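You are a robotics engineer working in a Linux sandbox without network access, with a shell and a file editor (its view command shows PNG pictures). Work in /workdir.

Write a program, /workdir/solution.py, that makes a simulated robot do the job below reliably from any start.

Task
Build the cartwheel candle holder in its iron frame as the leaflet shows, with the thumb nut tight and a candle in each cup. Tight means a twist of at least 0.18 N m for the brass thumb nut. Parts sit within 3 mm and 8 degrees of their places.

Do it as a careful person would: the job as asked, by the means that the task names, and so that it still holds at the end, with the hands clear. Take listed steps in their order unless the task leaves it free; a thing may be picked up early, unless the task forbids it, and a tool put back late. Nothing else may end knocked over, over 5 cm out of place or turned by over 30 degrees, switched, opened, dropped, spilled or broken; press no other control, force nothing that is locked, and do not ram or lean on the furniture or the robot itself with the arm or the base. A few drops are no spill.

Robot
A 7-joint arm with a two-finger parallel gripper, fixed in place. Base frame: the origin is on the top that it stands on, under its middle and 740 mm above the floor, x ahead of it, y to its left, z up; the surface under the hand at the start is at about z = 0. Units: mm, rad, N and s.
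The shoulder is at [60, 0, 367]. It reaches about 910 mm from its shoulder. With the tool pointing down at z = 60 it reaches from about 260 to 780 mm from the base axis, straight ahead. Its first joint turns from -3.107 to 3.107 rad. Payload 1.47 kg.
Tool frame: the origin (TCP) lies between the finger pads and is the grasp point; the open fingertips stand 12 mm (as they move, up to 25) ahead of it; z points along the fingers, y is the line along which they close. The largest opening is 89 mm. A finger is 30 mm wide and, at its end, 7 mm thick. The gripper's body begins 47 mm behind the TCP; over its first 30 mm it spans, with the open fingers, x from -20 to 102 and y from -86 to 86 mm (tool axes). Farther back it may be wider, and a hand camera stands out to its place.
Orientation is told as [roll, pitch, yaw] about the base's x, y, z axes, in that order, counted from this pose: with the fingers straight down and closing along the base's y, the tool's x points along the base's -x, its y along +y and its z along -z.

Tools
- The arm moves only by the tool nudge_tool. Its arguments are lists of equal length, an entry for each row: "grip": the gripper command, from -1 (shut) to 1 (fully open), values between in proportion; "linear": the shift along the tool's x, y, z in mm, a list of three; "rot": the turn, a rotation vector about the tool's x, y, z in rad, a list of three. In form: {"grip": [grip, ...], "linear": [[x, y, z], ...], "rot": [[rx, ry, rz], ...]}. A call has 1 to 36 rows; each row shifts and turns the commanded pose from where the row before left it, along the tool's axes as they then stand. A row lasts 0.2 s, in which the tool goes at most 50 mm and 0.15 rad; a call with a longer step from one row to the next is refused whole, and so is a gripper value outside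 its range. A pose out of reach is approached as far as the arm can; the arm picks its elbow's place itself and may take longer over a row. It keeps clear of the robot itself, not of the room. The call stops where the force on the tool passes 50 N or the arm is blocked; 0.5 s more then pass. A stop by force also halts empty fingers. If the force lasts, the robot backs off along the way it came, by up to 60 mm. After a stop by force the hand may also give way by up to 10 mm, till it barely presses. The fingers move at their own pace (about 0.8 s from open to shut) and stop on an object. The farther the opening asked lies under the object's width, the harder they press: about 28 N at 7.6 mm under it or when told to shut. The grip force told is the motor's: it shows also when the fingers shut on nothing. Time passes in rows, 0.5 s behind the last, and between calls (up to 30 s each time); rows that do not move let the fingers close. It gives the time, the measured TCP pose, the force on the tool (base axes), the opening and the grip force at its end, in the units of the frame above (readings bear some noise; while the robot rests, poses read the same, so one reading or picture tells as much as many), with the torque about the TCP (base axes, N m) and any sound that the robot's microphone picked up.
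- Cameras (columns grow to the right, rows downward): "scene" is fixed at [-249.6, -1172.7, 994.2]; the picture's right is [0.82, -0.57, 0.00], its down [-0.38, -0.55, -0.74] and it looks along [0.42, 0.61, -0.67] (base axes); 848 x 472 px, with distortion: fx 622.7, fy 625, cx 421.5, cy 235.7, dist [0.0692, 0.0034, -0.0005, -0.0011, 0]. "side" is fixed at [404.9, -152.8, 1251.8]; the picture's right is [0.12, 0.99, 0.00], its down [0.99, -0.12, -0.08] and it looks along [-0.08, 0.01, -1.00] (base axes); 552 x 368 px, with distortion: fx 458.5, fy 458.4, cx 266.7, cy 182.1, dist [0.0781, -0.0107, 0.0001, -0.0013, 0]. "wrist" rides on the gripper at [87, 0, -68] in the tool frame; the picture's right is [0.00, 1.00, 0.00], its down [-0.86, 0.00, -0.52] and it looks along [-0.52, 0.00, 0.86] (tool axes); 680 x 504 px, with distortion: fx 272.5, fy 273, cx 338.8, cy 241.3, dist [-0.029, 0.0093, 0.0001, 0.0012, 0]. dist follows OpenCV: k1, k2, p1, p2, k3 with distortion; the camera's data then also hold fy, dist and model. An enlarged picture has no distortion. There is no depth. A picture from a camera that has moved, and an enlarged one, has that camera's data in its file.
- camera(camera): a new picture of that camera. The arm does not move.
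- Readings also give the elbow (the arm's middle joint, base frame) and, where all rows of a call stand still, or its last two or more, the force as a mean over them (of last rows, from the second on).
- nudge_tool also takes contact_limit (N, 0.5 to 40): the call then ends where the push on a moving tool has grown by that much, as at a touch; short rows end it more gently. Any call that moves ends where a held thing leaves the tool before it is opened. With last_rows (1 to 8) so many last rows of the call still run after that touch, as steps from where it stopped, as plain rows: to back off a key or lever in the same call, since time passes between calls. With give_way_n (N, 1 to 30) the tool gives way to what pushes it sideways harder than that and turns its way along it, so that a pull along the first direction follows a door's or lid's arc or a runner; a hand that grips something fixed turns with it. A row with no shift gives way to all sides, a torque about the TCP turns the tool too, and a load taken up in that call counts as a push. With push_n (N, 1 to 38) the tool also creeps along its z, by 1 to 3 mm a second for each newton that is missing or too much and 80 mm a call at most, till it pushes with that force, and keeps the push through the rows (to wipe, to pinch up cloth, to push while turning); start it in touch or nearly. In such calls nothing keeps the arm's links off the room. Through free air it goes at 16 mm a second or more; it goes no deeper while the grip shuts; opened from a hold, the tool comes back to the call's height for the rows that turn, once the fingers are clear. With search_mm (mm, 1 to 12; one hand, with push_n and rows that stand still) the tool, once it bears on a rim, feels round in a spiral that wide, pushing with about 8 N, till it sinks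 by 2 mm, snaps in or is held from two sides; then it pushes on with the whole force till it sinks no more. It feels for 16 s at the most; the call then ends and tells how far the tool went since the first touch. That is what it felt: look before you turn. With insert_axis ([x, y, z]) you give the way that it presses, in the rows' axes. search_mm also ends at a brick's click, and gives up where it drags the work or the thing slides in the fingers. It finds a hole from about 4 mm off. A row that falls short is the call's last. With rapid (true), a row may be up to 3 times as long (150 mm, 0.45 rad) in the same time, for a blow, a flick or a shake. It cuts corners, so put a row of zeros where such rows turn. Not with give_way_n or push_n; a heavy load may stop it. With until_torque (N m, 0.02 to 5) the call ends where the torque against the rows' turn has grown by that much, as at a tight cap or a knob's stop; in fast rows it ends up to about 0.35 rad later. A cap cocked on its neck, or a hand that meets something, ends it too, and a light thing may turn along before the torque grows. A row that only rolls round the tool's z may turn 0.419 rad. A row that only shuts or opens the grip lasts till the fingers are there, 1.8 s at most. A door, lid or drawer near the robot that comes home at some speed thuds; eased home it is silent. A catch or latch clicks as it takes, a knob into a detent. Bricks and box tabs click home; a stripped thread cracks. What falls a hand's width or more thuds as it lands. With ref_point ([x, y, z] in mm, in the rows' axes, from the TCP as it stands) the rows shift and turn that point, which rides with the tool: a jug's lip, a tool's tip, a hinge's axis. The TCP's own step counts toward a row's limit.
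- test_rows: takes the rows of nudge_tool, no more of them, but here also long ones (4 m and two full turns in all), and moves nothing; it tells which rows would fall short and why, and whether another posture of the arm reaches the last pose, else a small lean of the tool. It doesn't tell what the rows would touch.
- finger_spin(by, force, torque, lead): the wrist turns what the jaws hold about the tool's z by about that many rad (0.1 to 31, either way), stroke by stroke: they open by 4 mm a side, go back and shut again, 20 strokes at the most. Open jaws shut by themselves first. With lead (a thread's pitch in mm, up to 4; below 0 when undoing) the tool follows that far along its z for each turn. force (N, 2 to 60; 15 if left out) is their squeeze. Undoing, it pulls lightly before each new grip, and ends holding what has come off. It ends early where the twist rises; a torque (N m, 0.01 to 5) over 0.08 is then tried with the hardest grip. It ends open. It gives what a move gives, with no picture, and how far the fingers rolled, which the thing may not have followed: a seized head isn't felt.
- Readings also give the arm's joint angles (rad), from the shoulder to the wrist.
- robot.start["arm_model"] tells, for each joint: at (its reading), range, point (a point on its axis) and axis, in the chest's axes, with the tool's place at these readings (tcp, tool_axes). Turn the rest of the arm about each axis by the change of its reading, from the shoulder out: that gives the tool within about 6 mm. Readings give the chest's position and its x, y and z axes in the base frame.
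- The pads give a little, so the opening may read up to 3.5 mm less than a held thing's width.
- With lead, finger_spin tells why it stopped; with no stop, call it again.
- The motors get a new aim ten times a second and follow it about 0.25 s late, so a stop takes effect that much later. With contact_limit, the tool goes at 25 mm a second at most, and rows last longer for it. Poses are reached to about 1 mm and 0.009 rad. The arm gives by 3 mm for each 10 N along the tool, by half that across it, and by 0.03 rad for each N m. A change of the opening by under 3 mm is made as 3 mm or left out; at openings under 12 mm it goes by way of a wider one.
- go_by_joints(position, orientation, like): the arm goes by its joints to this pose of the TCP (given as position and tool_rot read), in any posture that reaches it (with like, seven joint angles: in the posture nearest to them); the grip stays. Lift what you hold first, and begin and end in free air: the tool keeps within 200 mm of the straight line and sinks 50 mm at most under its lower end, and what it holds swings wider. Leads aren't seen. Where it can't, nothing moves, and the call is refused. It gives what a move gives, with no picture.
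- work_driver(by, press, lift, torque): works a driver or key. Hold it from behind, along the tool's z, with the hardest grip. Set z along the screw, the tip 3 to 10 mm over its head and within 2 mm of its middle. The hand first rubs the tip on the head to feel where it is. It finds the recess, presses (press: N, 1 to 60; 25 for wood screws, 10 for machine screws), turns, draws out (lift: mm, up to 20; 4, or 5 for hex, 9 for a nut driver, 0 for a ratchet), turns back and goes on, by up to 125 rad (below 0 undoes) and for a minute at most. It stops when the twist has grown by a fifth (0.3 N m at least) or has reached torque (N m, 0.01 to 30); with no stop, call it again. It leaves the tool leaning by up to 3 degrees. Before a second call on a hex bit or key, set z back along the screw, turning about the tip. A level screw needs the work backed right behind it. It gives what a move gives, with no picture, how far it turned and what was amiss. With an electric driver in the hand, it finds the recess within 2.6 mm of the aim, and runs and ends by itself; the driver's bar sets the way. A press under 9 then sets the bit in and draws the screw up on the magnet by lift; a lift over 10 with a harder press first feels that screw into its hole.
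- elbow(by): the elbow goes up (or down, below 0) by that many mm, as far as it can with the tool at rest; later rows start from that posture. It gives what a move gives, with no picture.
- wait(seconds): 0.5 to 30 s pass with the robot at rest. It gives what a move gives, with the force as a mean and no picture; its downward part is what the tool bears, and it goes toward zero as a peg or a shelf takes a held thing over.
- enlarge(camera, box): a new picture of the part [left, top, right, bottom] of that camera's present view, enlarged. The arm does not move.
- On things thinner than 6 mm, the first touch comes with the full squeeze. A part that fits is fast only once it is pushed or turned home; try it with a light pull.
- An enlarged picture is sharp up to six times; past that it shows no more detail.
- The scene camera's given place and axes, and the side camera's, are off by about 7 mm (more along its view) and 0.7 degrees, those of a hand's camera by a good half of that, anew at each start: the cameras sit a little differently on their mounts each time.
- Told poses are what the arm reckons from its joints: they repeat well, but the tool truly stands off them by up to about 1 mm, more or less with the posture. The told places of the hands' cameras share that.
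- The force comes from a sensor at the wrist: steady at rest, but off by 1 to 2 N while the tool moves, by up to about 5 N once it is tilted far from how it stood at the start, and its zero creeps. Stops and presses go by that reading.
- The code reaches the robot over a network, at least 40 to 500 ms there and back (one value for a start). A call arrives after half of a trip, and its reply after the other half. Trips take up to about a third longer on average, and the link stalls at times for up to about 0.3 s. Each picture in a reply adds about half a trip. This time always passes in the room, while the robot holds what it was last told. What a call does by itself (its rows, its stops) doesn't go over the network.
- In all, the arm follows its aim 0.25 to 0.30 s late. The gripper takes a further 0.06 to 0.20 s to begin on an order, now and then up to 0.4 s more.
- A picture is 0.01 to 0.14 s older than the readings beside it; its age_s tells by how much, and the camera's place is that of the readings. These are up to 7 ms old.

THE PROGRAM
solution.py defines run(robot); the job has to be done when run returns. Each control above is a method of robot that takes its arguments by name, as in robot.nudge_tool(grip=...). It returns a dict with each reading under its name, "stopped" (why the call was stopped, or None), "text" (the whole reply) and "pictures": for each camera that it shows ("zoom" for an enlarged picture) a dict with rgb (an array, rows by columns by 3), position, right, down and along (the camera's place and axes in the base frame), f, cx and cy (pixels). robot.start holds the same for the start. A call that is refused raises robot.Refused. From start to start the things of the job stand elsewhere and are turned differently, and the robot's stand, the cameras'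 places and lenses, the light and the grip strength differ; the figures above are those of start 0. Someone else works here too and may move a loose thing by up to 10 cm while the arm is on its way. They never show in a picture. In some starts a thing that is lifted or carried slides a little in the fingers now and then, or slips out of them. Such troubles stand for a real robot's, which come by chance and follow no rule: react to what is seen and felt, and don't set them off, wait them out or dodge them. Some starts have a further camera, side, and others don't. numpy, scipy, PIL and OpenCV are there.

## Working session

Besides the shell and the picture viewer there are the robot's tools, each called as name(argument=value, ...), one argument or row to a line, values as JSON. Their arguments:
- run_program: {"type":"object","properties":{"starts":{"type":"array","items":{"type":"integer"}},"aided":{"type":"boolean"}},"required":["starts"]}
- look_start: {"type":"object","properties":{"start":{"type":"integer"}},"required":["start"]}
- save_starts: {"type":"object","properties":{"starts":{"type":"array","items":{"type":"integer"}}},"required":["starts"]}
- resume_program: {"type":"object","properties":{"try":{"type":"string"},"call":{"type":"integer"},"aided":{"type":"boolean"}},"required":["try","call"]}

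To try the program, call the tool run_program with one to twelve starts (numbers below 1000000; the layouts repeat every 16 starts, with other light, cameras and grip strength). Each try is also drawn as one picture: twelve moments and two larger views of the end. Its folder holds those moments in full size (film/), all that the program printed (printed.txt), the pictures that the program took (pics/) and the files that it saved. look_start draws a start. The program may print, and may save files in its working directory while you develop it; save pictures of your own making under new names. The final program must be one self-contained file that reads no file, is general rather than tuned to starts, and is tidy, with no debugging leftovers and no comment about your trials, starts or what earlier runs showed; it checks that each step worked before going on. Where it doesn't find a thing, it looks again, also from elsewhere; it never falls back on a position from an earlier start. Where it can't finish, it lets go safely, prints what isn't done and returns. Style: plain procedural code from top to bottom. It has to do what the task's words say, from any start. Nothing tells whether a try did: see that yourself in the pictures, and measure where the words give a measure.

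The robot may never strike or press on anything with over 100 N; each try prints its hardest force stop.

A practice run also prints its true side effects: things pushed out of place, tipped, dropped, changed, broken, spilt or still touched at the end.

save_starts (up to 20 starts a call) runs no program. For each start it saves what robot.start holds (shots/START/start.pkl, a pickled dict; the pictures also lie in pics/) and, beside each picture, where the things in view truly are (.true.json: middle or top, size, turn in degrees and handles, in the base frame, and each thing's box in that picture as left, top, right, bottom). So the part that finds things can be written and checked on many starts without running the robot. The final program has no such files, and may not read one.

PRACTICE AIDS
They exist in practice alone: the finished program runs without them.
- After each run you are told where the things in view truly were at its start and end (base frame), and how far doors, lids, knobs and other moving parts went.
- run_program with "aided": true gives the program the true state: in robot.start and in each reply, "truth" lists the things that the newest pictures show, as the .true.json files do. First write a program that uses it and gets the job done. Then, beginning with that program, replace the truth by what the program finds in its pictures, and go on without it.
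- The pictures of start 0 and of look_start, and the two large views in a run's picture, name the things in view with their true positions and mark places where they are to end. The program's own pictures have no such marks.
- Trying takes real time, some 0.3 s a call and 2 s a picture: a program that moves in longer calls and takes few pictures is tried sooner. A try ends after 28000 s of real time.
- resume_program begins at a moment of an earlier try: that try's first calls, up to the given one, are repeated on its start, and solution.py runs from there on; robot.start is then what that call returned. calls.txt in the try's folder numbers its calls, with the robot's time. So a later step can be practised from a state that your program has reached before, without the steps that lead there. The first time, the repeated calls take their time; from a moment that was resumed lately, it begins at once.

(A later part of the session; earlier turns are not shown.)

View /workdir/tmp/s13.png

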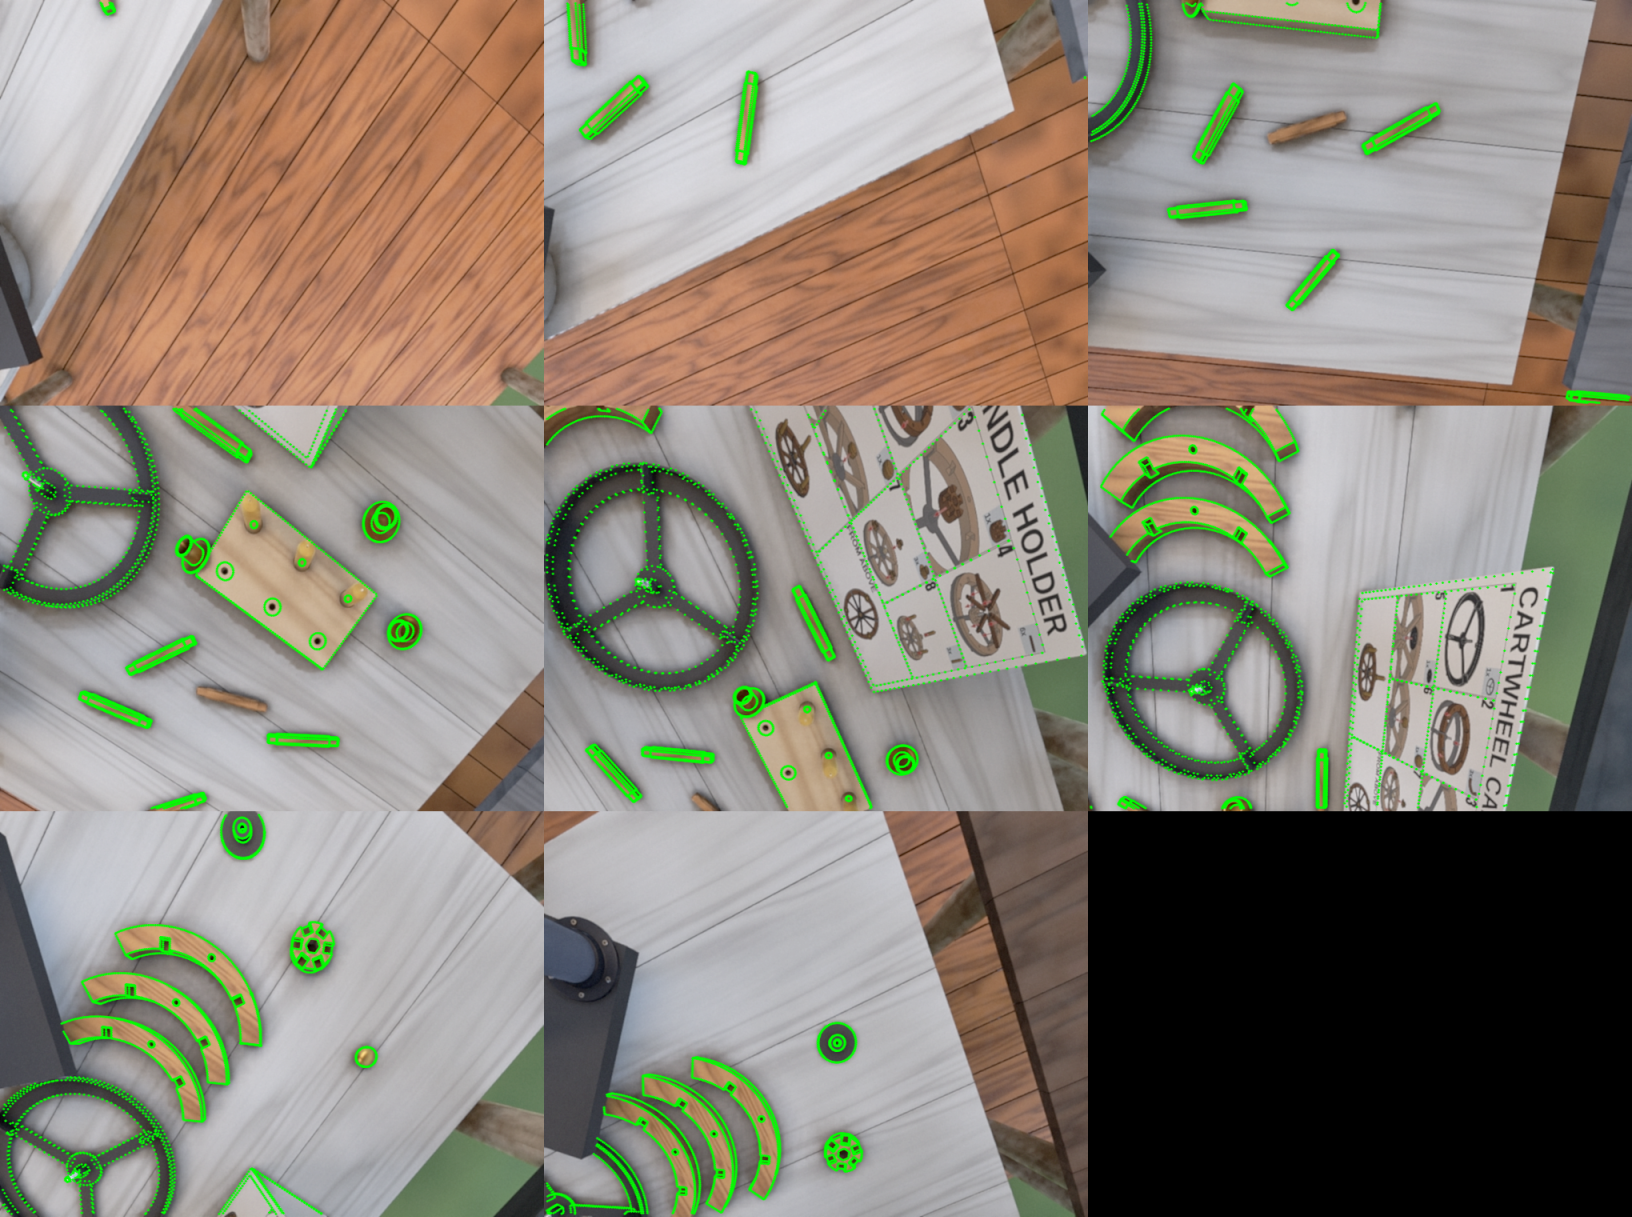

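```bash
cd /workdir && ls -la . dev dev/src tmp | head -100 && wc -l dev/src/*.py && cat dev/src/a_head.py dev/src/b0_shapes.py
```

```text
.:
total 44
drwxr-xr-x  8 agent agent 4096 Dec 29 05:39 .
drwxr-xr-x 22 root  root  4096 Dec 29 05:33 ..
drwxr-xr-x  3 agent agent 4096 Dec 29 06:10 dev
drwxr-xr-x  2 agent agent 4096 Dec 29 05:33 pics
drwxr-xr-x 20 agent agent 4096 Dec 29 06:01 runs
drwxr-xr-x 22 agent agent 4096 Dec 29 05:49 shots
-rw-r--r--  1 agent agent 8231 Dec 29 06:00 solution.py
drwxr-xr-x  3 agent agent 4096 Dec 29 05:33 start0
drwxr-xr-x  2 agent agent 4096 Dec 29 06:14 tmp

dev:
total 68
drwxr-xr-x 3 agent agent 4096 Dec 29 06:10 .
drwxr-xr-x 8 agent agent 4096 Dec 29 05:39 ..
-rw-r--r-- 1 agent agent 2236 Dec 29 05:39 base.py
-rw-r--r-- 1 agent agent  292 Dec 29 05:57 build.py
-rw-r--r-- 1 agent agent  204 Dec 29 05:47 cal0.pkl
-rw-r--r-- 1 agent agent 4776 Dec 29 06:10 cals.pkl
-rw-r--r-- 1 agent agent 1929 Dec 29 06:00 exp_survey.py
-rw-r--r-- 1 agent agent  996 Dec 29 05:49 kin.py
-rw-r--r-- 1 agent agent 3367 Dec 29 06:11 lib.py
-rw-r--r-- 1 agent agent  926 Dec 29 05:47 m2.py
-rw-r--r-- 1 agent agent 1305 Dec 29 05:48 m3.py
-rw-r--r-- 1 agent agent 1134 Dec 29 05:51 m4.py
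-rw-r--r-- 1 agent agent 2375 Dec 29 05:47 m_frame.py
-rw-r--r-- 1 agent agent 3738 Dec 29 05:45 meas.py
-rw-r--r-- 1 agent agent  781 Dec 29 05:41 mont.py
drwxr-xr-x 2 agent agent 4096 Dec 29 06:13 src

dev/src:
total 52
drwxr-xr-x 2 agent agent  4096 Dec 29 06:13 .
drwxr-xr-x 3 agent agent  4096 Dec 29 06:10 ..
-rw-r--r-- 1 agent agent  1559 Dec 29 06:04 a_head.py
-rw-r--r-- 1 agent agent  9365 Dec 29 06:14 b0_shapes.py
-rw-r--r-- 1 agent agent  1405 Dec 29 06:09 b1_hand.py
-rw-r--r-- 1 agent agent  3509 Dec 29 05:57 b_arm.py
-rw-r--r-- 1 agent agent 10340 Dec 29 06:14 c_cam.py
-rw-r--r-- 1 agent agent  7610 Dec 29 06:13 d_find.py

tmp:
total 32132
drwxr-xr-x 2 agent agent    4096 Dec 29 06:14 .
drwxr-xr-x 8 agent agent    4096 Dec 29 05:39 ..
-rw-r--r-- 1 agent agent 2492102 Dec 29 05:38 leaf.png
-rw-r--r-- 1 agent agent 1674860 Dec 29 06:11 m.png
-rw-r--r-- 1 agent agent 4026614 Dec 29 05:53 m1.png
-rw-r--r-- 1 agent agent 3816321 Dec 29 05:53 m2.png
-rw-r--r-- 1 agent agent 4041551 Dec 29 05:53 m3.png
-rw-r--r-- 1 agent agent 2663334 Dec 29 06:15 s13.png
-rw-r--r-- 1 agent agent 2655241 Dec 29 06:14 s28.png
-rw-r--r-- 1 agent agent 2645164 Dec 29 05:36 sc0.png
-rw-r--r-- 1 agent agent 2633826 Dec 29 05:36 sc1.png
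-rw-r--r-- 1 agent agent 2530325 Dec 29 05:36 sc2.png
-rw-r--r-- 1 agent agent 2577192 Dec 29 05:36 sc3.png
-rw-r--r-- 1 agent agent     866 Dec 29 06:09 t1.py
-rw-r--r-- 1 agent agent     492 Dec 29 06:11 t2.py
-rw-r--r-- 1 agent agent    1086 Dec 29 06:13 t3.py
-rw-r--r-- 1 agent agent    3293 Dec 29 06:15 things13.pkl
-rw-r--r-- 1 agent agent    3792 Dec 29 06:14 things28.pkl
-rw-r--r-- 1 agent agent 1091617 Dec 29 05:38 w.png
   71 dev/src/a_head.py
  189 dev/src/b0_shapes.py
   25 dev/src/b1_hand.py
   85 dev/src/b_arm.py
  196 dev/src/c_cam.py
  138 dev/src/d_find.py
  704 total
from functools import lru_cache
from types import SimpleNamespace as Record

import cv2
import numpy as np
from scipy.spatial.transform import Rotation

PI = np.pi
X, Y, Z = np.eye(3)
DOWN = np.diag([-1.0, 1.0, -1.0, 1.0])      # fingers straight down, closing along the base's y

S = Record()                                # everything known about the robot and the table


class Trouble(Exception):
    """A step did not work."""


# ---------------------------------------------------------------- poses (4 x 4 matrices, mm)

def shift(x=0.0, y=0.0, z=0.0):
    T = np.eye(4)
    T[:3, 3] = x, y, z
    return T


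def turn(vector):
    T = np.eye(4)
    T[:3, :3] = cv2.Rodrigues(np.array(vector, float))[0]
    return T


def flat(x, y, z, yaw):
    return shift(x, y, z) @ turn(yaw * Z)


def inverse(T):
    return np.linalg.inv(T)


def apply(T, points):
    return points @ T[:3, :3].T + T[:3, 3]


def rotvec(T):
    return Rotation.from_matrix(T[:3, :3]).as_rotvec()


def norm(v):
    return np.linalg.norm(v, axis=-1)


def unit(v):
    return v / np.maximum(norm(v), 1e-9)[..., None]


def wrap(angle, period=2 * PI):
    return (angle + period / 2) % period - period / 2


def heading(T):
    return np.arctan2(T[1, 0], T[0, 0])


def between(A, B, step, angle):
    """Poses on the straight way from A to B, without A."""
    way, spin = B[:3, 3] - A[:3, 3], rotvec(inverse(A) @ B)
    n = int(max(1, np.ceil(norm(way) / step), np.ceil(norm(spin) / angle)))
    return [shift(*way * k / n) @ A @ turn(spin * k / n) for k in range(1, n + 1)]


# ---------------------------------------------------------------- solids

def arc(radius, first=0.0, last=None, n=32):
    """Points on an arc (degrees), or on a whole circle."""
    angles = np.linspace(first, first + 360 if last is None else last, n, endpoint=last is not None)
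    return radius * np.c_[np.cos(np.radians(angles)), np.sin(np.radians(angles))]


def level(outline, z):
    return np.c_[np.array(outline, float), np.full(len(outline), z)]


def loft(*rings):
    """The faces of the solid through these anticlockwise rings."""
    faces = [] if np.allclose(rings[0], rings[-1]) else [rings[0][::-1], rings[-1]]
    for a, b in zip(rings, rings[1:]):
        faces += list(np.stack([a, np.roll(a, -1, 0), np.roll(b, -1, 0), b], 1))
    return faces


def prism(outline, bottom, top):
    return loft(level(outline, bottom), level(outline, top))


def box(x0, x1, y0, y1, z0, z1):
    return prism([(x0, y0), (x1, y0), (x1, y1), (x0, y1)], z0, z1)


def lathe(profile, n=32):
    return loft(*[level(arc(radius, n=n), z) for radius, z in profile])


def moved(T, faces):
    return [apply(T, face) for face in faces]


def solid(material, faces, marks=(), spacing=2.5):
    """A shape with its faces, points along its edges and a cloud of points on it. Marks are loops seen on a face."""
    normals = unit(np.array([np.cross(face, np.roll(face, -1, 0)).sum(0) for face in faces]))
    sides = {}
    for face, normal in zip(faces, normals):
        for a, b in zip(face, np.roll(face, -1, 0)):
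            sides.setdefault(frozenset([tuple(a.round(3)), tuple(b.round(3))]), []).append((a, b, normal))
    edges = [(*s[0], s[1][2], s[0][2] @ s[1][2] < 0.85) for s in sides.values() if len(s) == 2]
    for mark in marks:
        normal = unit(np.cross(mark, np.roll(mark, -1, 0)).sum(0))
        edges += [(a, b, normal, normal, True) for a, b in zip(mark, np.roll(mark, -1, 0))]
    a, b, left, right, sharp = map(np.array, zip(*edges))
    counts = np.ceil(norm(b - a) / spacing).astype(int)
    edge = np.repeat(np.arange(len(a)), counts)
    points = a[edge] + (b - a)[edge] * np.concatenate([(np.arange(n) + 0.5) / n for n in counts])[:, None]
    cloud = [points, *faces]
    for p, q, r, s in (face for face in faces if len(face) == 4):
        u, v = np.meshgrid(*[np.linspace(0, 1, 2 + int(norm(side) / spacing / 2)) for side in (q - p, s - p)])
        cloud.append(p + np.c_[u.ravel(), v.ravel(), (u * v).ravel()] @ [q - p, s - p, p - q + r - s])
    cloud = np.vstack(cloud)
    cloud = cloud[np.unique((cloud / spacing).round(), axis=0, return_index=True)[1]]
    middle = (cloud.min(0) + cloud.max(0)) / 2
    return Record(material=material, normals=normals, starts=np.cumsum([0] + [len(face) for face in faces[:-1]]),
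                  tails=np.vstack(faces), heads=np.vstack([np.roll(face, -1, 0) for face in faces]),
                  points=points, along=unit(b - a)[edge], left=left[edge], right=right[edge], sharp=sharp[edge],
                  weight=(norm(b - a) / counts / spacing)[edge], cloud=cloud, middle=middle,
                  radius=norm(cloud - middle).max())


def behind(shape, pose, eye, points):
    """Which of the points the shape hides from the eye."""
    eye, rays = apply(inverse(pose), eye), (points - eye) @ pose[:3, :3]
    nearest = np.clip(rays @ (shape.middle - eye) / norm(rays) ** 2, 0, 1)
    hidden = norm(eye + rays * nearest[:, None] - shape.middle) < shape.radius
    if hidden.any():
        rays, tails, heads = rays[hidden], shape.tails - eye, shape.heads - eye
        across = np.cross(rays, [0.31, 0.83, 0.46])
        above = across @ heads.T > 0
        crossing = ((across @ tails.T > 0) != above) & ((rays @ np.cross(tails, heads).T > 0) == above)
        slope = rays @ shape.normals.T
        depth = (tails[shape.starts] * shape.normals).sum(1) / np.minimum(slope, -1e-9)
        hidden[hidden] = (np.logical_xor.reduceat(crossing, shape.starts, 1) & (slope < 0) & (depth > 0)
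                          & (depth < 1 - 0.6 / norm(rays)[:, None])).any(1)
    return hidden


# ---------------------------------------------------------------- the kit

SHEET = turn(PI / 6 * Y) @ turn(-PI / 2 * Z) @ turn(PI / 2 * X)       # the leaflet's page leans back by 30 degrees


def frame_shape():
    faces = lathe([(120, 9), (144.5, 9), (144.5, 24), (141.5, 24), (141.5, 12), (120, 12), (120, 9)], 72)
    faces += prism(arc(27), 9, 12)
    faces += loft(*[level(arc(radius, 30, n=6), z) for radius, z in ((9.24, 12), (9.24, 29), (6.5, 35))])
    faces += lathe([(3.8, 35), (3.8, 62), (3, 63)], 16)
    roof = [(-4, 12), (4, 12), (4, 28), (1, 34), (-1, 34), (-4, 28)]
    divider = moved(turn(PI / 2 * Z) @ turn(PI / 2 * X), prism(roof, 113.5, 141.5))
    for angle in (60, 180, 300):
        faces += moved(turn(np.radians(angle) * Z), box(20, 125, -9, 9, 9, 11.9) + divider)
    return solid("iron", faces, spacing=4)


def rim_shape():
    """Its origin is the wheel's middle, level with its underside."""
    def ends(radius):
        return 60 - np.degrees(np.arcsin(4.35 / radius))
    outer, side = arc(140, -ends(140), ends(140), 25), np.degrees(np.arcsin(6.35 / 112))
    inner = [arc(112, ends(112), 30 + side, 6), arc(112, 30 - side, side - 30, 12), arc(112, -30 - side, -ends(112), 6)]
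    notch = [apply(turn(angle * Z), level([(126, 6.35), (126, -6.35)], 0))[:, :2] for angle in (PI / 6, -PI / 6)]
    faces = prism(np.vstack([outer, *inner]), 0, 13)
    faces += prism(np.vstack([outer, inner[0], notch[0], inner[1], notch[1], inner[2]]), 13, 26)
    return solid("wood", faces, [level(arc(4.4, n=16) + (126, 0), 26)])


def hub_shape():
    side = np.degrees(np.arcsin(6.35 / 28))
    lobes = [arc(28, angle + side, angle + 60 - side, 5) for angle in range(0, 360, 60)]
    slots = [apply(turn(k * PI / 3 * Z), level([(15, -6.35), (15, 6.35)], 0))[:, :2] for k in range(6)]
    faces = prism(np.vstack(lobes), 0, 13) + prism(np.vstack([np.vstack(pair) for pair in zip(slots, lobes)]), 13, 26)
    return solid("wood", faces, [level(arc(9.6, n=6), 26)])


def spoke_shape():
    """It lies along x, with its origin in its middle."""
    def section(half, chamfer, z):
        h, c = half, half - chamfer
        return level([(h, -c), (h, c), (c, h), (-c, h), (-h, c), (-h, -c), (-c, -h), (c, -h)], z)
    half = [(7.5, 3, 41), (6, 1.2, 41), (6, 1.2, 53.8), (4.8, 0.5, 55)]
    rings = [section(h, c, -z) for h, c, z in half[::-1]] + [section(h, c, z) for h, c, z in half]
    return solid("wood", moved(turn(PI / 2 * Y), loft(*rings)))


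def washer_shape():
    return solid("iron", lathe([(28, 0), (28, 3), (11, 3), (11, 13), (4.5, 13), (4.5, 0.5)], 48))


def nut_shape():
    return solid("brass", lathe([(8, 0), (8, 3), (14, 3), (14, 13), (13, 16.5), (10.5, 19.8), (6, 22.3), (0.5, 23)]))


def cup_shape():
    return solid("brass", lathe([(3, 0), (4, 1), (4, 9), (14, 9), (24, 12.5), (24, 14), (12.75, 12), (12.75, 33.5),
                        (14.25, 36), (12.2, 36), (11.4, 33.5), (11.4, 13)], 40))


def candle_shape():
    return solid("wax", lathe([(11, 0), (11, 85), (9, 94), (1, 102), (0.7, 102.1), (0.7, 107)]))


def block_shape():
    """The candles stand along its y."""
    holes = [level(arc(radius, n=16) + (x, y), 20) for x, radius in ((35, 11.5), (-35, 4.4)) for y in (-80, 0, 80)]
    return solid("pine", box(-62.5, 62.5, -110, 110, 0, 20), holes, spacing=4)


def leaflet_shape():
    """It faces -x, with its origin under the middle of its lower edge."""
    panels = [(x, x + 100.5, y, y + 87.5) for x in (-201, -100.5, 0, 100.5) for y in (99, 186.5)]
    marks = [box(*panel, -1, 0)[1] for panel in panels + [(-201, 0, 11, 99), (0, 201, 11, 99)]]
    faces = moved(SHEET, box(-210, 210, 3, 305, -3, 0)) + box(6, 160, -210, 210, 0, 3)
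    for y in (-125, 129):
        faces += moved(shift(y=y) @ turn(PI / 2 * X), prism([(8, 3.1), (158, 3.1), (150, 250)], 0, 4))
    return solid("table", faces, moved(SHEET, marks), spacing=5)


def stand_shape():
    """The robot's own foot, plate, first link and mast."""
    faces = lathe([(125, 0), (125, 70)], 24) + box(-138, 138, -130, 217, 70, 100)
    faces += moved(shift(60), lathe([(63, 100), (55, 330)], 16)) + moved(shift(-100, 168), lathe([(32, 100), (32, 900)], 12))
    return solid("iron", faces, spacing=5)


def read_kit():
    """Each kind of thing: how many there are, the turn after which it looks the same, and the ways it may rest."""
    def kind(shape, count, period, *rests):
        poses = [shift(*-apply(turn(tilt * Y), shape.middle)[:2], z) @ turn(tilt * Y) for tilt, z in rests or [(0, 0)]]
        return Record(shape=shape, count=count, period=np.radians(period), rests=poses)
    S.kinds = dict(frame=kind(frame_shape(), 1, 120), block=kind(block_shape(), 1, 360), rim=kind(rim_shape(), 3, 360),
                   hub=kind(hub_shape(), 1, 60), spoke=kind(spoke_shape(), 6, 180, (0, 7.5)),
                   candle=kind(candle_shape(), 3, 0, (PI / 2, 11)), cup=kind(cup_shape(), 3, 0, (0, 0), (0.69, 2.5)),
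                   washer=kind(washer_shape(), 1, 0), nut=kind(nut_shape(), 1, 0))
    S.things = [Record(kind="stand", shape=stand_shape(), pose=np.eye(4), seat=None)]


def make_thing(kind, pose):
    return Record(kind=kind, shape=S.kinds[kind].shape, pose=pose, seat=None)


def things_of(kind):
    return [thing for thing in S.things if thing.kind == kind]
```

```bash
cd /workdir && cat dev/src/b1_hand.py dev/src/b_arm.py dev/src/c_cam.py
```

```text
# ---------------------------------------------------------------- the hand

def fingertip(gap):
    """How far the fingertips stand ahead of the TCP."""
    return float(np.interp(gap, [0, 13, 27, 40, 54, 71, 89], [24.6, 25.1, 25.2, 24.2, 22.2, 18.5, 12.3]))


def hand_boxes(gap):
    """Boxes (x0, x1, y0, y1, z0, z1) in the tool frame that hold the hand; the first four are the fingers."""
    tip, pad = fingertip(gap), gap / 2
    link, link_z = (np.interp(gap, [0, 27, 40, 62, 89], v) for v in ([52, 65, 70, 78, 86], [-38, -44, -48, -55, -68]))
    side = [(-15.5, 15.5, pad, pad + 7.5, tip - 9, tip), (-15.5, 15.5, pad, pad + 14.5, tip - 42, tip - 9),
            (-16, 16, 0, pad + 18, -60, tip - 42), (-9, 9, 0, (pad + 18 + link) / 2 + 4, -80, (tip - 42 + link_z) / 2),
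            (-9, 9, 0, link + 2, -105, link_z)]
    both = [(x0, x1, *sorted((s * y0, s * y1)), z0, z1) for x0, x1, y0, y1, z0, z1 in side for s in (1, -1)]
    return np.array(both + [(-26, 31, -52, 52, -100, -47), (-39, 39, -56, 56, -185, -100), (-45, 45, -45, 45, -300, -185),
                            (-58, -26, -19, 19, -122, -79), (72, 111, -24, 24, -104, -63), (31, 90, -12, 12, -130, -88)])


@lru_cache(None)
def hand_shape(gap):
    """What of the hand can hide things from its camera."""
    return solid("iron", [face for b in hand_boxes(gap)[:11] for face in box(*(b + [-2, 2, -1, 1, -2, 2]))], spacing=50)


# ---------------------------------------------------------------- the arm's kinematics

def read_arm_model():
    model, chest = S.robot.start["arm_model"], np.array(S.robot.start["chest position"])
    tool = shift(*(chest + model["tcp"]))
    tool[:3, :3] = Rotation.from_matrix(np.array(model["tool_axes"]).T).as_matrix()
    S.arm = Record(at=np.array(model["at"]), points=chest + model["point"], tool=tool,
                   axes=unit(np.array(model["axis"])), limits=np.array(model["range"]) + [0.1, -0.1])
    S.shoulder = S.arm.points[0]


def forward(q):
    """The tool's pose at the joint angles q, and each joint's place and axis."""
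    T, points, axes = np.eye(4), [], []
    for point, axis, angle in zip(S.arm.points, S.arm.axes, q - S.arm.at):
        points.append(apply(T, point))
        axes.append(T[:3, :3] @ axis)
        step = turn(axis * angle)
        step[:3, 3] = point - step[:3, :3] @ point
        T = T @ step
    return T @ S.arm.tool, np.array(points), np.array(axes)


def posture(T, q=None):
    """Joint angles for the tool pose T, near q or else with the elbow up; None if out of reach."""
    low, high = S.arm.limits.T
    if q is None:
        wrist = apply(T, -250 * Z) - S.shoulder
        q = np.array([np.arctan2(wrist[1], wrist[0]), 0.1, 0, 1.7, 0, 1.3, 0])
        q[6] = heading(inverse(forward(q)[0]) @ T)
    q = np.clip(q, low, high)
    for _ in range(40):
        now, points, axes = forward(q)
        error = np.r_[(T - now)[:3, 3] / 300, rotvec(T @ inverse(now))]
        if norm(error) < 2e-4:
            return q
        J = np.c_[np.cross(axes, now[:3, 3] - points) / 300, axes].T
        ease = np.array([1, 1, 0.05, 1, 1, 1, 1])
        for _ in range(2):
            step = ease * (J.T @ np.linalg.solve(J * ease @ J.T + 1e-4 * np.eye(6), error))
            ease = ease * ((q + step > low) & (q + step < high) | (q > low) & (q < high))
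        q = np.clip(q + step * min(1, 0.4 / np.abs(step).max(initial=1e-9)), low, high)
    return None


# ---------------------------------------------------------------- the robot's controls

def note(reply):
    """Keeps the readings of a reply."""
    S.tool = shift(*reply["position"])
    S.tool[:3, :3] = Rotation.from_euler("xyz", reply["tool_rot"]).as_matrix() @ DOWN[:3, :3]
    S.joints = np.array(reply["joint angles"])
    S.gap, S.force = reply["finger_gap"], np.array(reply["ft_force"])
    return reply


def rows_for(poses):
    steps = [inverse(A) @ B for A, B in zip([S.aim] + poses, poses)]
    return dict(grip=[float(np.clip(S.opening / 44.4 - 1, -1, 1))] * len(steps),
                linear=[step[:3, 3].tolist() for step in steps],
                rot=[rotvec(step).tolist() for step in steps])


def follow(poses, **options):
    """Moves the tool through the poses, a row each. Returns why it stopped short, or None."""
    for first in range(0, len(poses), 36):
        some = poses[first:first + 36]
        stopped = note(S.robot.nudge_tool(**rows_for(some), **options))["stopped"]
        S.aim = S.tool if stopped else some[-1]
        if stopped:
            return stopped
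    return None


def move(T, step=40.0, **options):
    return follow(between(S.aim, T, step, 0.14), **options)


def set_posture(T, q):
    angles = Rotation.from_matrix((T @ DOWN)[:3, :3]).as_euler("xyz")
    reply = note(S.robot.go_by_joints(position=T[:3, 3].tolist(), orientation=angles.tolist(), like=q.tolist()))
    S.aim = S.tool if reply["stopped"] else T
    return reply["stopped"]


# ---------------------------------------------------------------- the wrist camera

def read_camera_model():
    picture = S.robot.start["pictures"]["wrist"]
    camera = shift(*picture["position"])
    axes = np.array([picture[axis] for axis in ("right", "down", "along")]).T
    camera[:3, :3] = Rotation.from_matrix(axes).as_matrix()
    S.mount = inverse(S.tool) @ camera
    S.lens = Record(size=np.array(picture["rgb"].shape[1::-1]), f=picture["f"],
                    centre=np.array([picture["cx"], picture["cy"]]))


def make_view(rgb, f, centre, tool, gap):
    tones = cv2.GaussianBlur(np.sqrt(rgb.astype(np.float32) / 255), (0, 0), 0.8)
    return Record(rgb=rgb, tones=tones, f=f, centre=np.array(centre), tool=tool, gap=gap)


def photograph(window):
    """An enlarged picture of this part of the wrist camera's view."""
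    picture = S.robot.enlarge(camera="wrist", box=[int(round(side)) for side in window])["pictures"]["zoom"]
    return make_view(np.array(picture["rgb"]), picture["f"], (picture["cx"], picture["cy"]), S.tool, S.gap)


def project(view, points):
    """Pixels and depths of points in the base frame."""
    seen = apply(inverse(view.tool @ S.mount), points)
    return view.centre + view.f * seen[..., :2] / np.maximum(seen[..., 2:], 1), seen[..., 2]


def in_picture(view, pixels, margin=3):
    return ((pixels > margin) & (pixels < np.array(view.rgb.shape[1::-1]) - 1 - margin)).all(-1)


def sample(image, pixels):
    return cv2.remap(image, pixels.astype(np.float32), None, cv2.INTER_LINEAR, borderMode=cv2.BORDER_REPLICATE)


def pose_to_see(point, distance, yaw, slant=0.0):
    """The tool pose that has the point in the clear upper half of the picture, seen at this slant from above."""
    camera = flat(*point, yaw - PI / 2) @ turn((PI - slant) * X) @ shift(z=-distance) @ turn(-0.28 * X)
    return camera @ inverse(S.mount)


def ramp(value, none, full):
    return np.clip((value - none) / (full - none), 0, 1)


def likeness(material, tones):
    """How much (0 to 1) these colours look like the material."""
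    red, green, blue = np.moveaxis(np.log((tones ** 2 + 0.012) / S.white), -1, 0)
    warm, yellow = red - blue, 2 * green - red - blue
    if material == "iron":
        return ramp(warm, 0.45, 0.3) * ramp(red, -0.45, -0.85)
    if material == "wood":
        return ramp(warm, 0.35, 0.6) * ramp(yellow, 0.33, 0.2)
    if material == "pine":
        return ramp(warm, 0.2, 0.33) * ramp(red, -0.45, -0.15)
    if material == "table":
        return ramp(np.abs(warm), 0.4, 0.2) * ramp(red, -0.9, -0.5) * ramp(yellow, 0.3, 0.15)
    golden = ramp(warm, 0.35, 0.6) * ramp(yellow, 0.08, 0.22)
    return golden * ramp(red, -0.6, -0.3) if material == "wax" else golden


def silhouette(shape, corners, size, used=None):
    """The pixels that the shape covers when the corners of its faces lie at these pixels."""
    mask = np.zeros(size, np.uint8)
    corners, ends = np.rint(np.clip(corners, -1e4, 1e4) * 8).astype(np.int32), np.r_[shape.starts[1:], len(corners)]
    for start, end in np.c_[shape.starts, ends][slice(None) if used is None else used].tolist():
        cv2.fillPoly(mask, [corners[start:end]], 1, shift=3)
    return mask


# ---------------------------------------------------------------- fitting shapes to the edges in pictures

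def in_sight(view, points, things):
    """Which points lie in the picture, hidden neither by the things nor by the hand."""
    pixels, depth = project(view, points)
    seen, eye = in_picture(view, pixels) & (depth > 20), (view.tool @ S.mount)[:3, 3]
    for thing in [Record(shape=hand_shape(round(view.gap)), pose=view.tool), *things]:
        seen[seen] = ~behind(thing.shape, thing.pose, eye, points[seen])
    return seen


def visible_edges(thing, view, others):
    """Points on the thing's edges that this view should show, with their directions and weights."""
    shape = thing.shape
    rays = (inverse(thing.pose) @ view.tool @ S.mount)[:3, 3] - shape.points
    left, right = (rays * shape.left).sum(1) > 0, (rays * shape.right).sum(1) > 0
    points = apply(thing.pose, shape.points)
    index = np.flatnonzero(((left != right) | left & shape.sharp) & in_picture(view, project(view, points)[0]))
    index = index[::1 + len(index) // 900]
    index = index[in_sight(view, points[index], [*others, thing])]
    return points[index], shape.along[index] @ thing.pose[:3, :3].T, shape.weight[index], (left != right)[index]


def edge_profiles(thing, view, others, about, reach):
    """The contrast across each visible edge point, and how the point moves with the thing and with the camera."""
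    points, along, weights, turning = visible_edges(thing, view, others)
    if len(points) < 8:
        return None
    camera = view.tool @ S.mount
    pixels, depth = project(view, points)
    tangent = unit(project(view, points + 0.1 * along)[0] - pixels)
    normal = tangent @ [[0, 1], [-1, 0]]
    scale = view.f / np.median(depth)
    half = int(2 * max(2.5, reach * scale)) + 1
    line = pixels[:, None] + normal[:, None] * np.arange(-half - 6, half + 7)[:, None] / 2
    tones = sum(sample(view.tones, line + k * tangent[:, None]) for k in (-2, 0, 2)) / 3
    mask = silhouette(thing.shape, project(view, apply(thing.pose, thing.shape.tails))[0], view.rgb.shape[:2])
    before, after = sample(mask, pixels[:, None] + normal[:, None] * [[-3], [3]]).T.astype(int)
    outline = turning * (before - after)
    like = cv2.blur(likeness(thing.shape.material, tones), (5, 1))
    gain = np.clip(0.5 + 0.7 * outline[:, None] * (like[:, 2:-10] - like[:, 10:-2]), 0, 1)
    push = np.c_[normal, -(normal * (pixels - view.centre)).sum(1) / view.f] * (view.f / depth)[:, None]
    local = push @ camera[:3, :3].T @ about[:3, :3]
    rates = np.c_[local, np.cross(apply(inverse(about), points), local),
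                  -push, -np.cross(apply(inverse(camera), points), push)]
    return Record(contrast=norm(tones[:, 7:-5] - tones[:, 5:-7]), gain=gain, rates=rates, scale=scale, half=half,
                  weights=weights * np.where(outline, 1, 0.5 * before * after), outline=outline != 0)


def nearest_edges(found):
    """How far (pixels) the picture's edge lies from each edge point, and how clear it is."""
    contrast, rows = found.contrast, np.arange(len(found.contrast))
    peaks = (contrast[:, 1:-1] >= contrast[:, 2:]) & (contrast[:, 1:-1] > contrast[:, :-2])
    offsets = np.arange(1 - found.half, found.half)
    best = (peaks * np.sqrt(contrast * found.gain ** 2)[:, 1:-1] * np.exp(-(offsets / found.half) ** 2)).argmax(1)
    a, b, c = (contrast[rows, best + k] for k in range(3))
    fraction = np.clip((a - c) / np.minimum(2 * (a - 2 * b + c), -1e-9), -0.5, 0.5)
    clear = (b * found.gain[rows, best + 1]) ** 2
    return (offsets[best] + fraction) / 2, peaks[rows, best] * clear / (clear + 0.012 ** 2)


def twist(step):
    return shift(*step[:3]) @ turn(step[3:])


def fit(thing, views, spread, about=None, others=None, mount_spread=np.zeros(6)):
    """Moves the thing's pose onto the edges in the views and returns the share of its edges that are seen there.

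    spread tells how far it may be off along and about the axes of the pose `about` (by default the base's axes
    at its middle), mount_spread the same for the camera on its mount."""
    about = shift(*centre_of(thing)) if about is None else about
    others = [other for other in (S.things if others is None else others) if other is not thing]
    spread, state, first, mount = np.r_[spread, mount_spread], np.zeros(12), thing.pose, S.mount
    doubt = 2.5 * max(spread[:3].max(), spread[3:6].max() * thing.shape.radius / 2, spread[6:9].max())
    share = 0.0
    for stage, reach in enumerate((doubt, min(doubt / 2, 2), min(doubt / 4, 1), 0.5, 0.4)):
        founds = [edge_profiles(thing, view, others, about @ twist(state[:6]), reach) for view in views]
        founds = [found for found in founds if found]
        if not founds:
            return 0.0
        if stage == 0:
            state = best_guess(founds, spread)
        else:
            offsets, clear = np.hstack([nearest_edges(found) for found in founds])
            rates = np.vstack([found.rates for found in founds]) * spread
            outline = np.concatenate([found.outline for found in founds])
            weights = np.concatenate([found.weights for found in founds]) * np.where(outline, 1, stage / 4) + 1e-9
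            noise = np.concatenate([np.full(len(f.weights), np.hypot(0.4, f.scale * reach / 4)) for f in founds])
            prior, step = state / np.maximum(spread, 1e-12), np.zeros(12)
            for _ in range(6):
                misfit = (offsets - rates @ step) / noise
                w = weights * clear / (1 + misfit ** 2) / noise ** 2 * min(1, 60 * len(founds) / weights.sum())
                step = np.linalg.solve(rates.T * w @ rates + np.eye(12), rates.T * w @ offsets - prior)
            state = state + step * spread
            share = np.average(clear * (np.abs(misfit) < 2), weights=weights * (0.3 + outline))
        thing.pose = about @ twist(state[:6]) @ inverse(about) @ first
        S.mount = mount @ twist(state[6:])
    return share


def best_guess(founds, spread):
    """Among many guesses, the step that brings most edge points onto contrast."""
    draws = np.random.default_rng(0).normal(size=(1200, 12))
    guesses = np.zeros((1, 12))
    for width in (1.1, 0.4, 0.15):
        guesses = np.vstack([guesses, np.repeat(guesses, 1200 // len(guesses), 0) + width * draws * (spread > 0)])
        merit = 0
        for found in founds:
            some = slice(None, None, 1 + len(found.weights) // 250)
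            contrast = (found.gain * found.contrast / (found.contrast + 0.05))[some]
            blur = max(0.5, width * found.half / 12)
            contrast = np.pad(cv2.GaussianBlur(contrast, (0, 1), blur), ((0, 0), (1, 1)))
            cells = np.rint(2 * (guesses * spread) @ found.rates[some].T).astype(int) + found.half + 1
            cells = np.clip(cells, 0, contrast.shape[1] - 1)
            merit += contrast[np.arange(len(contrast)), cells] @ found.weights[some] * some.step
        merit = merit * (1 - 0.004 * (guesses ** 2).sum(1))
        guesses = guesses[np.argsort(-merit)[:30]]
    return guesses[0] * spread


def centre_of(thing):
    return apply(thing.pose, thing.shape.middle)
```

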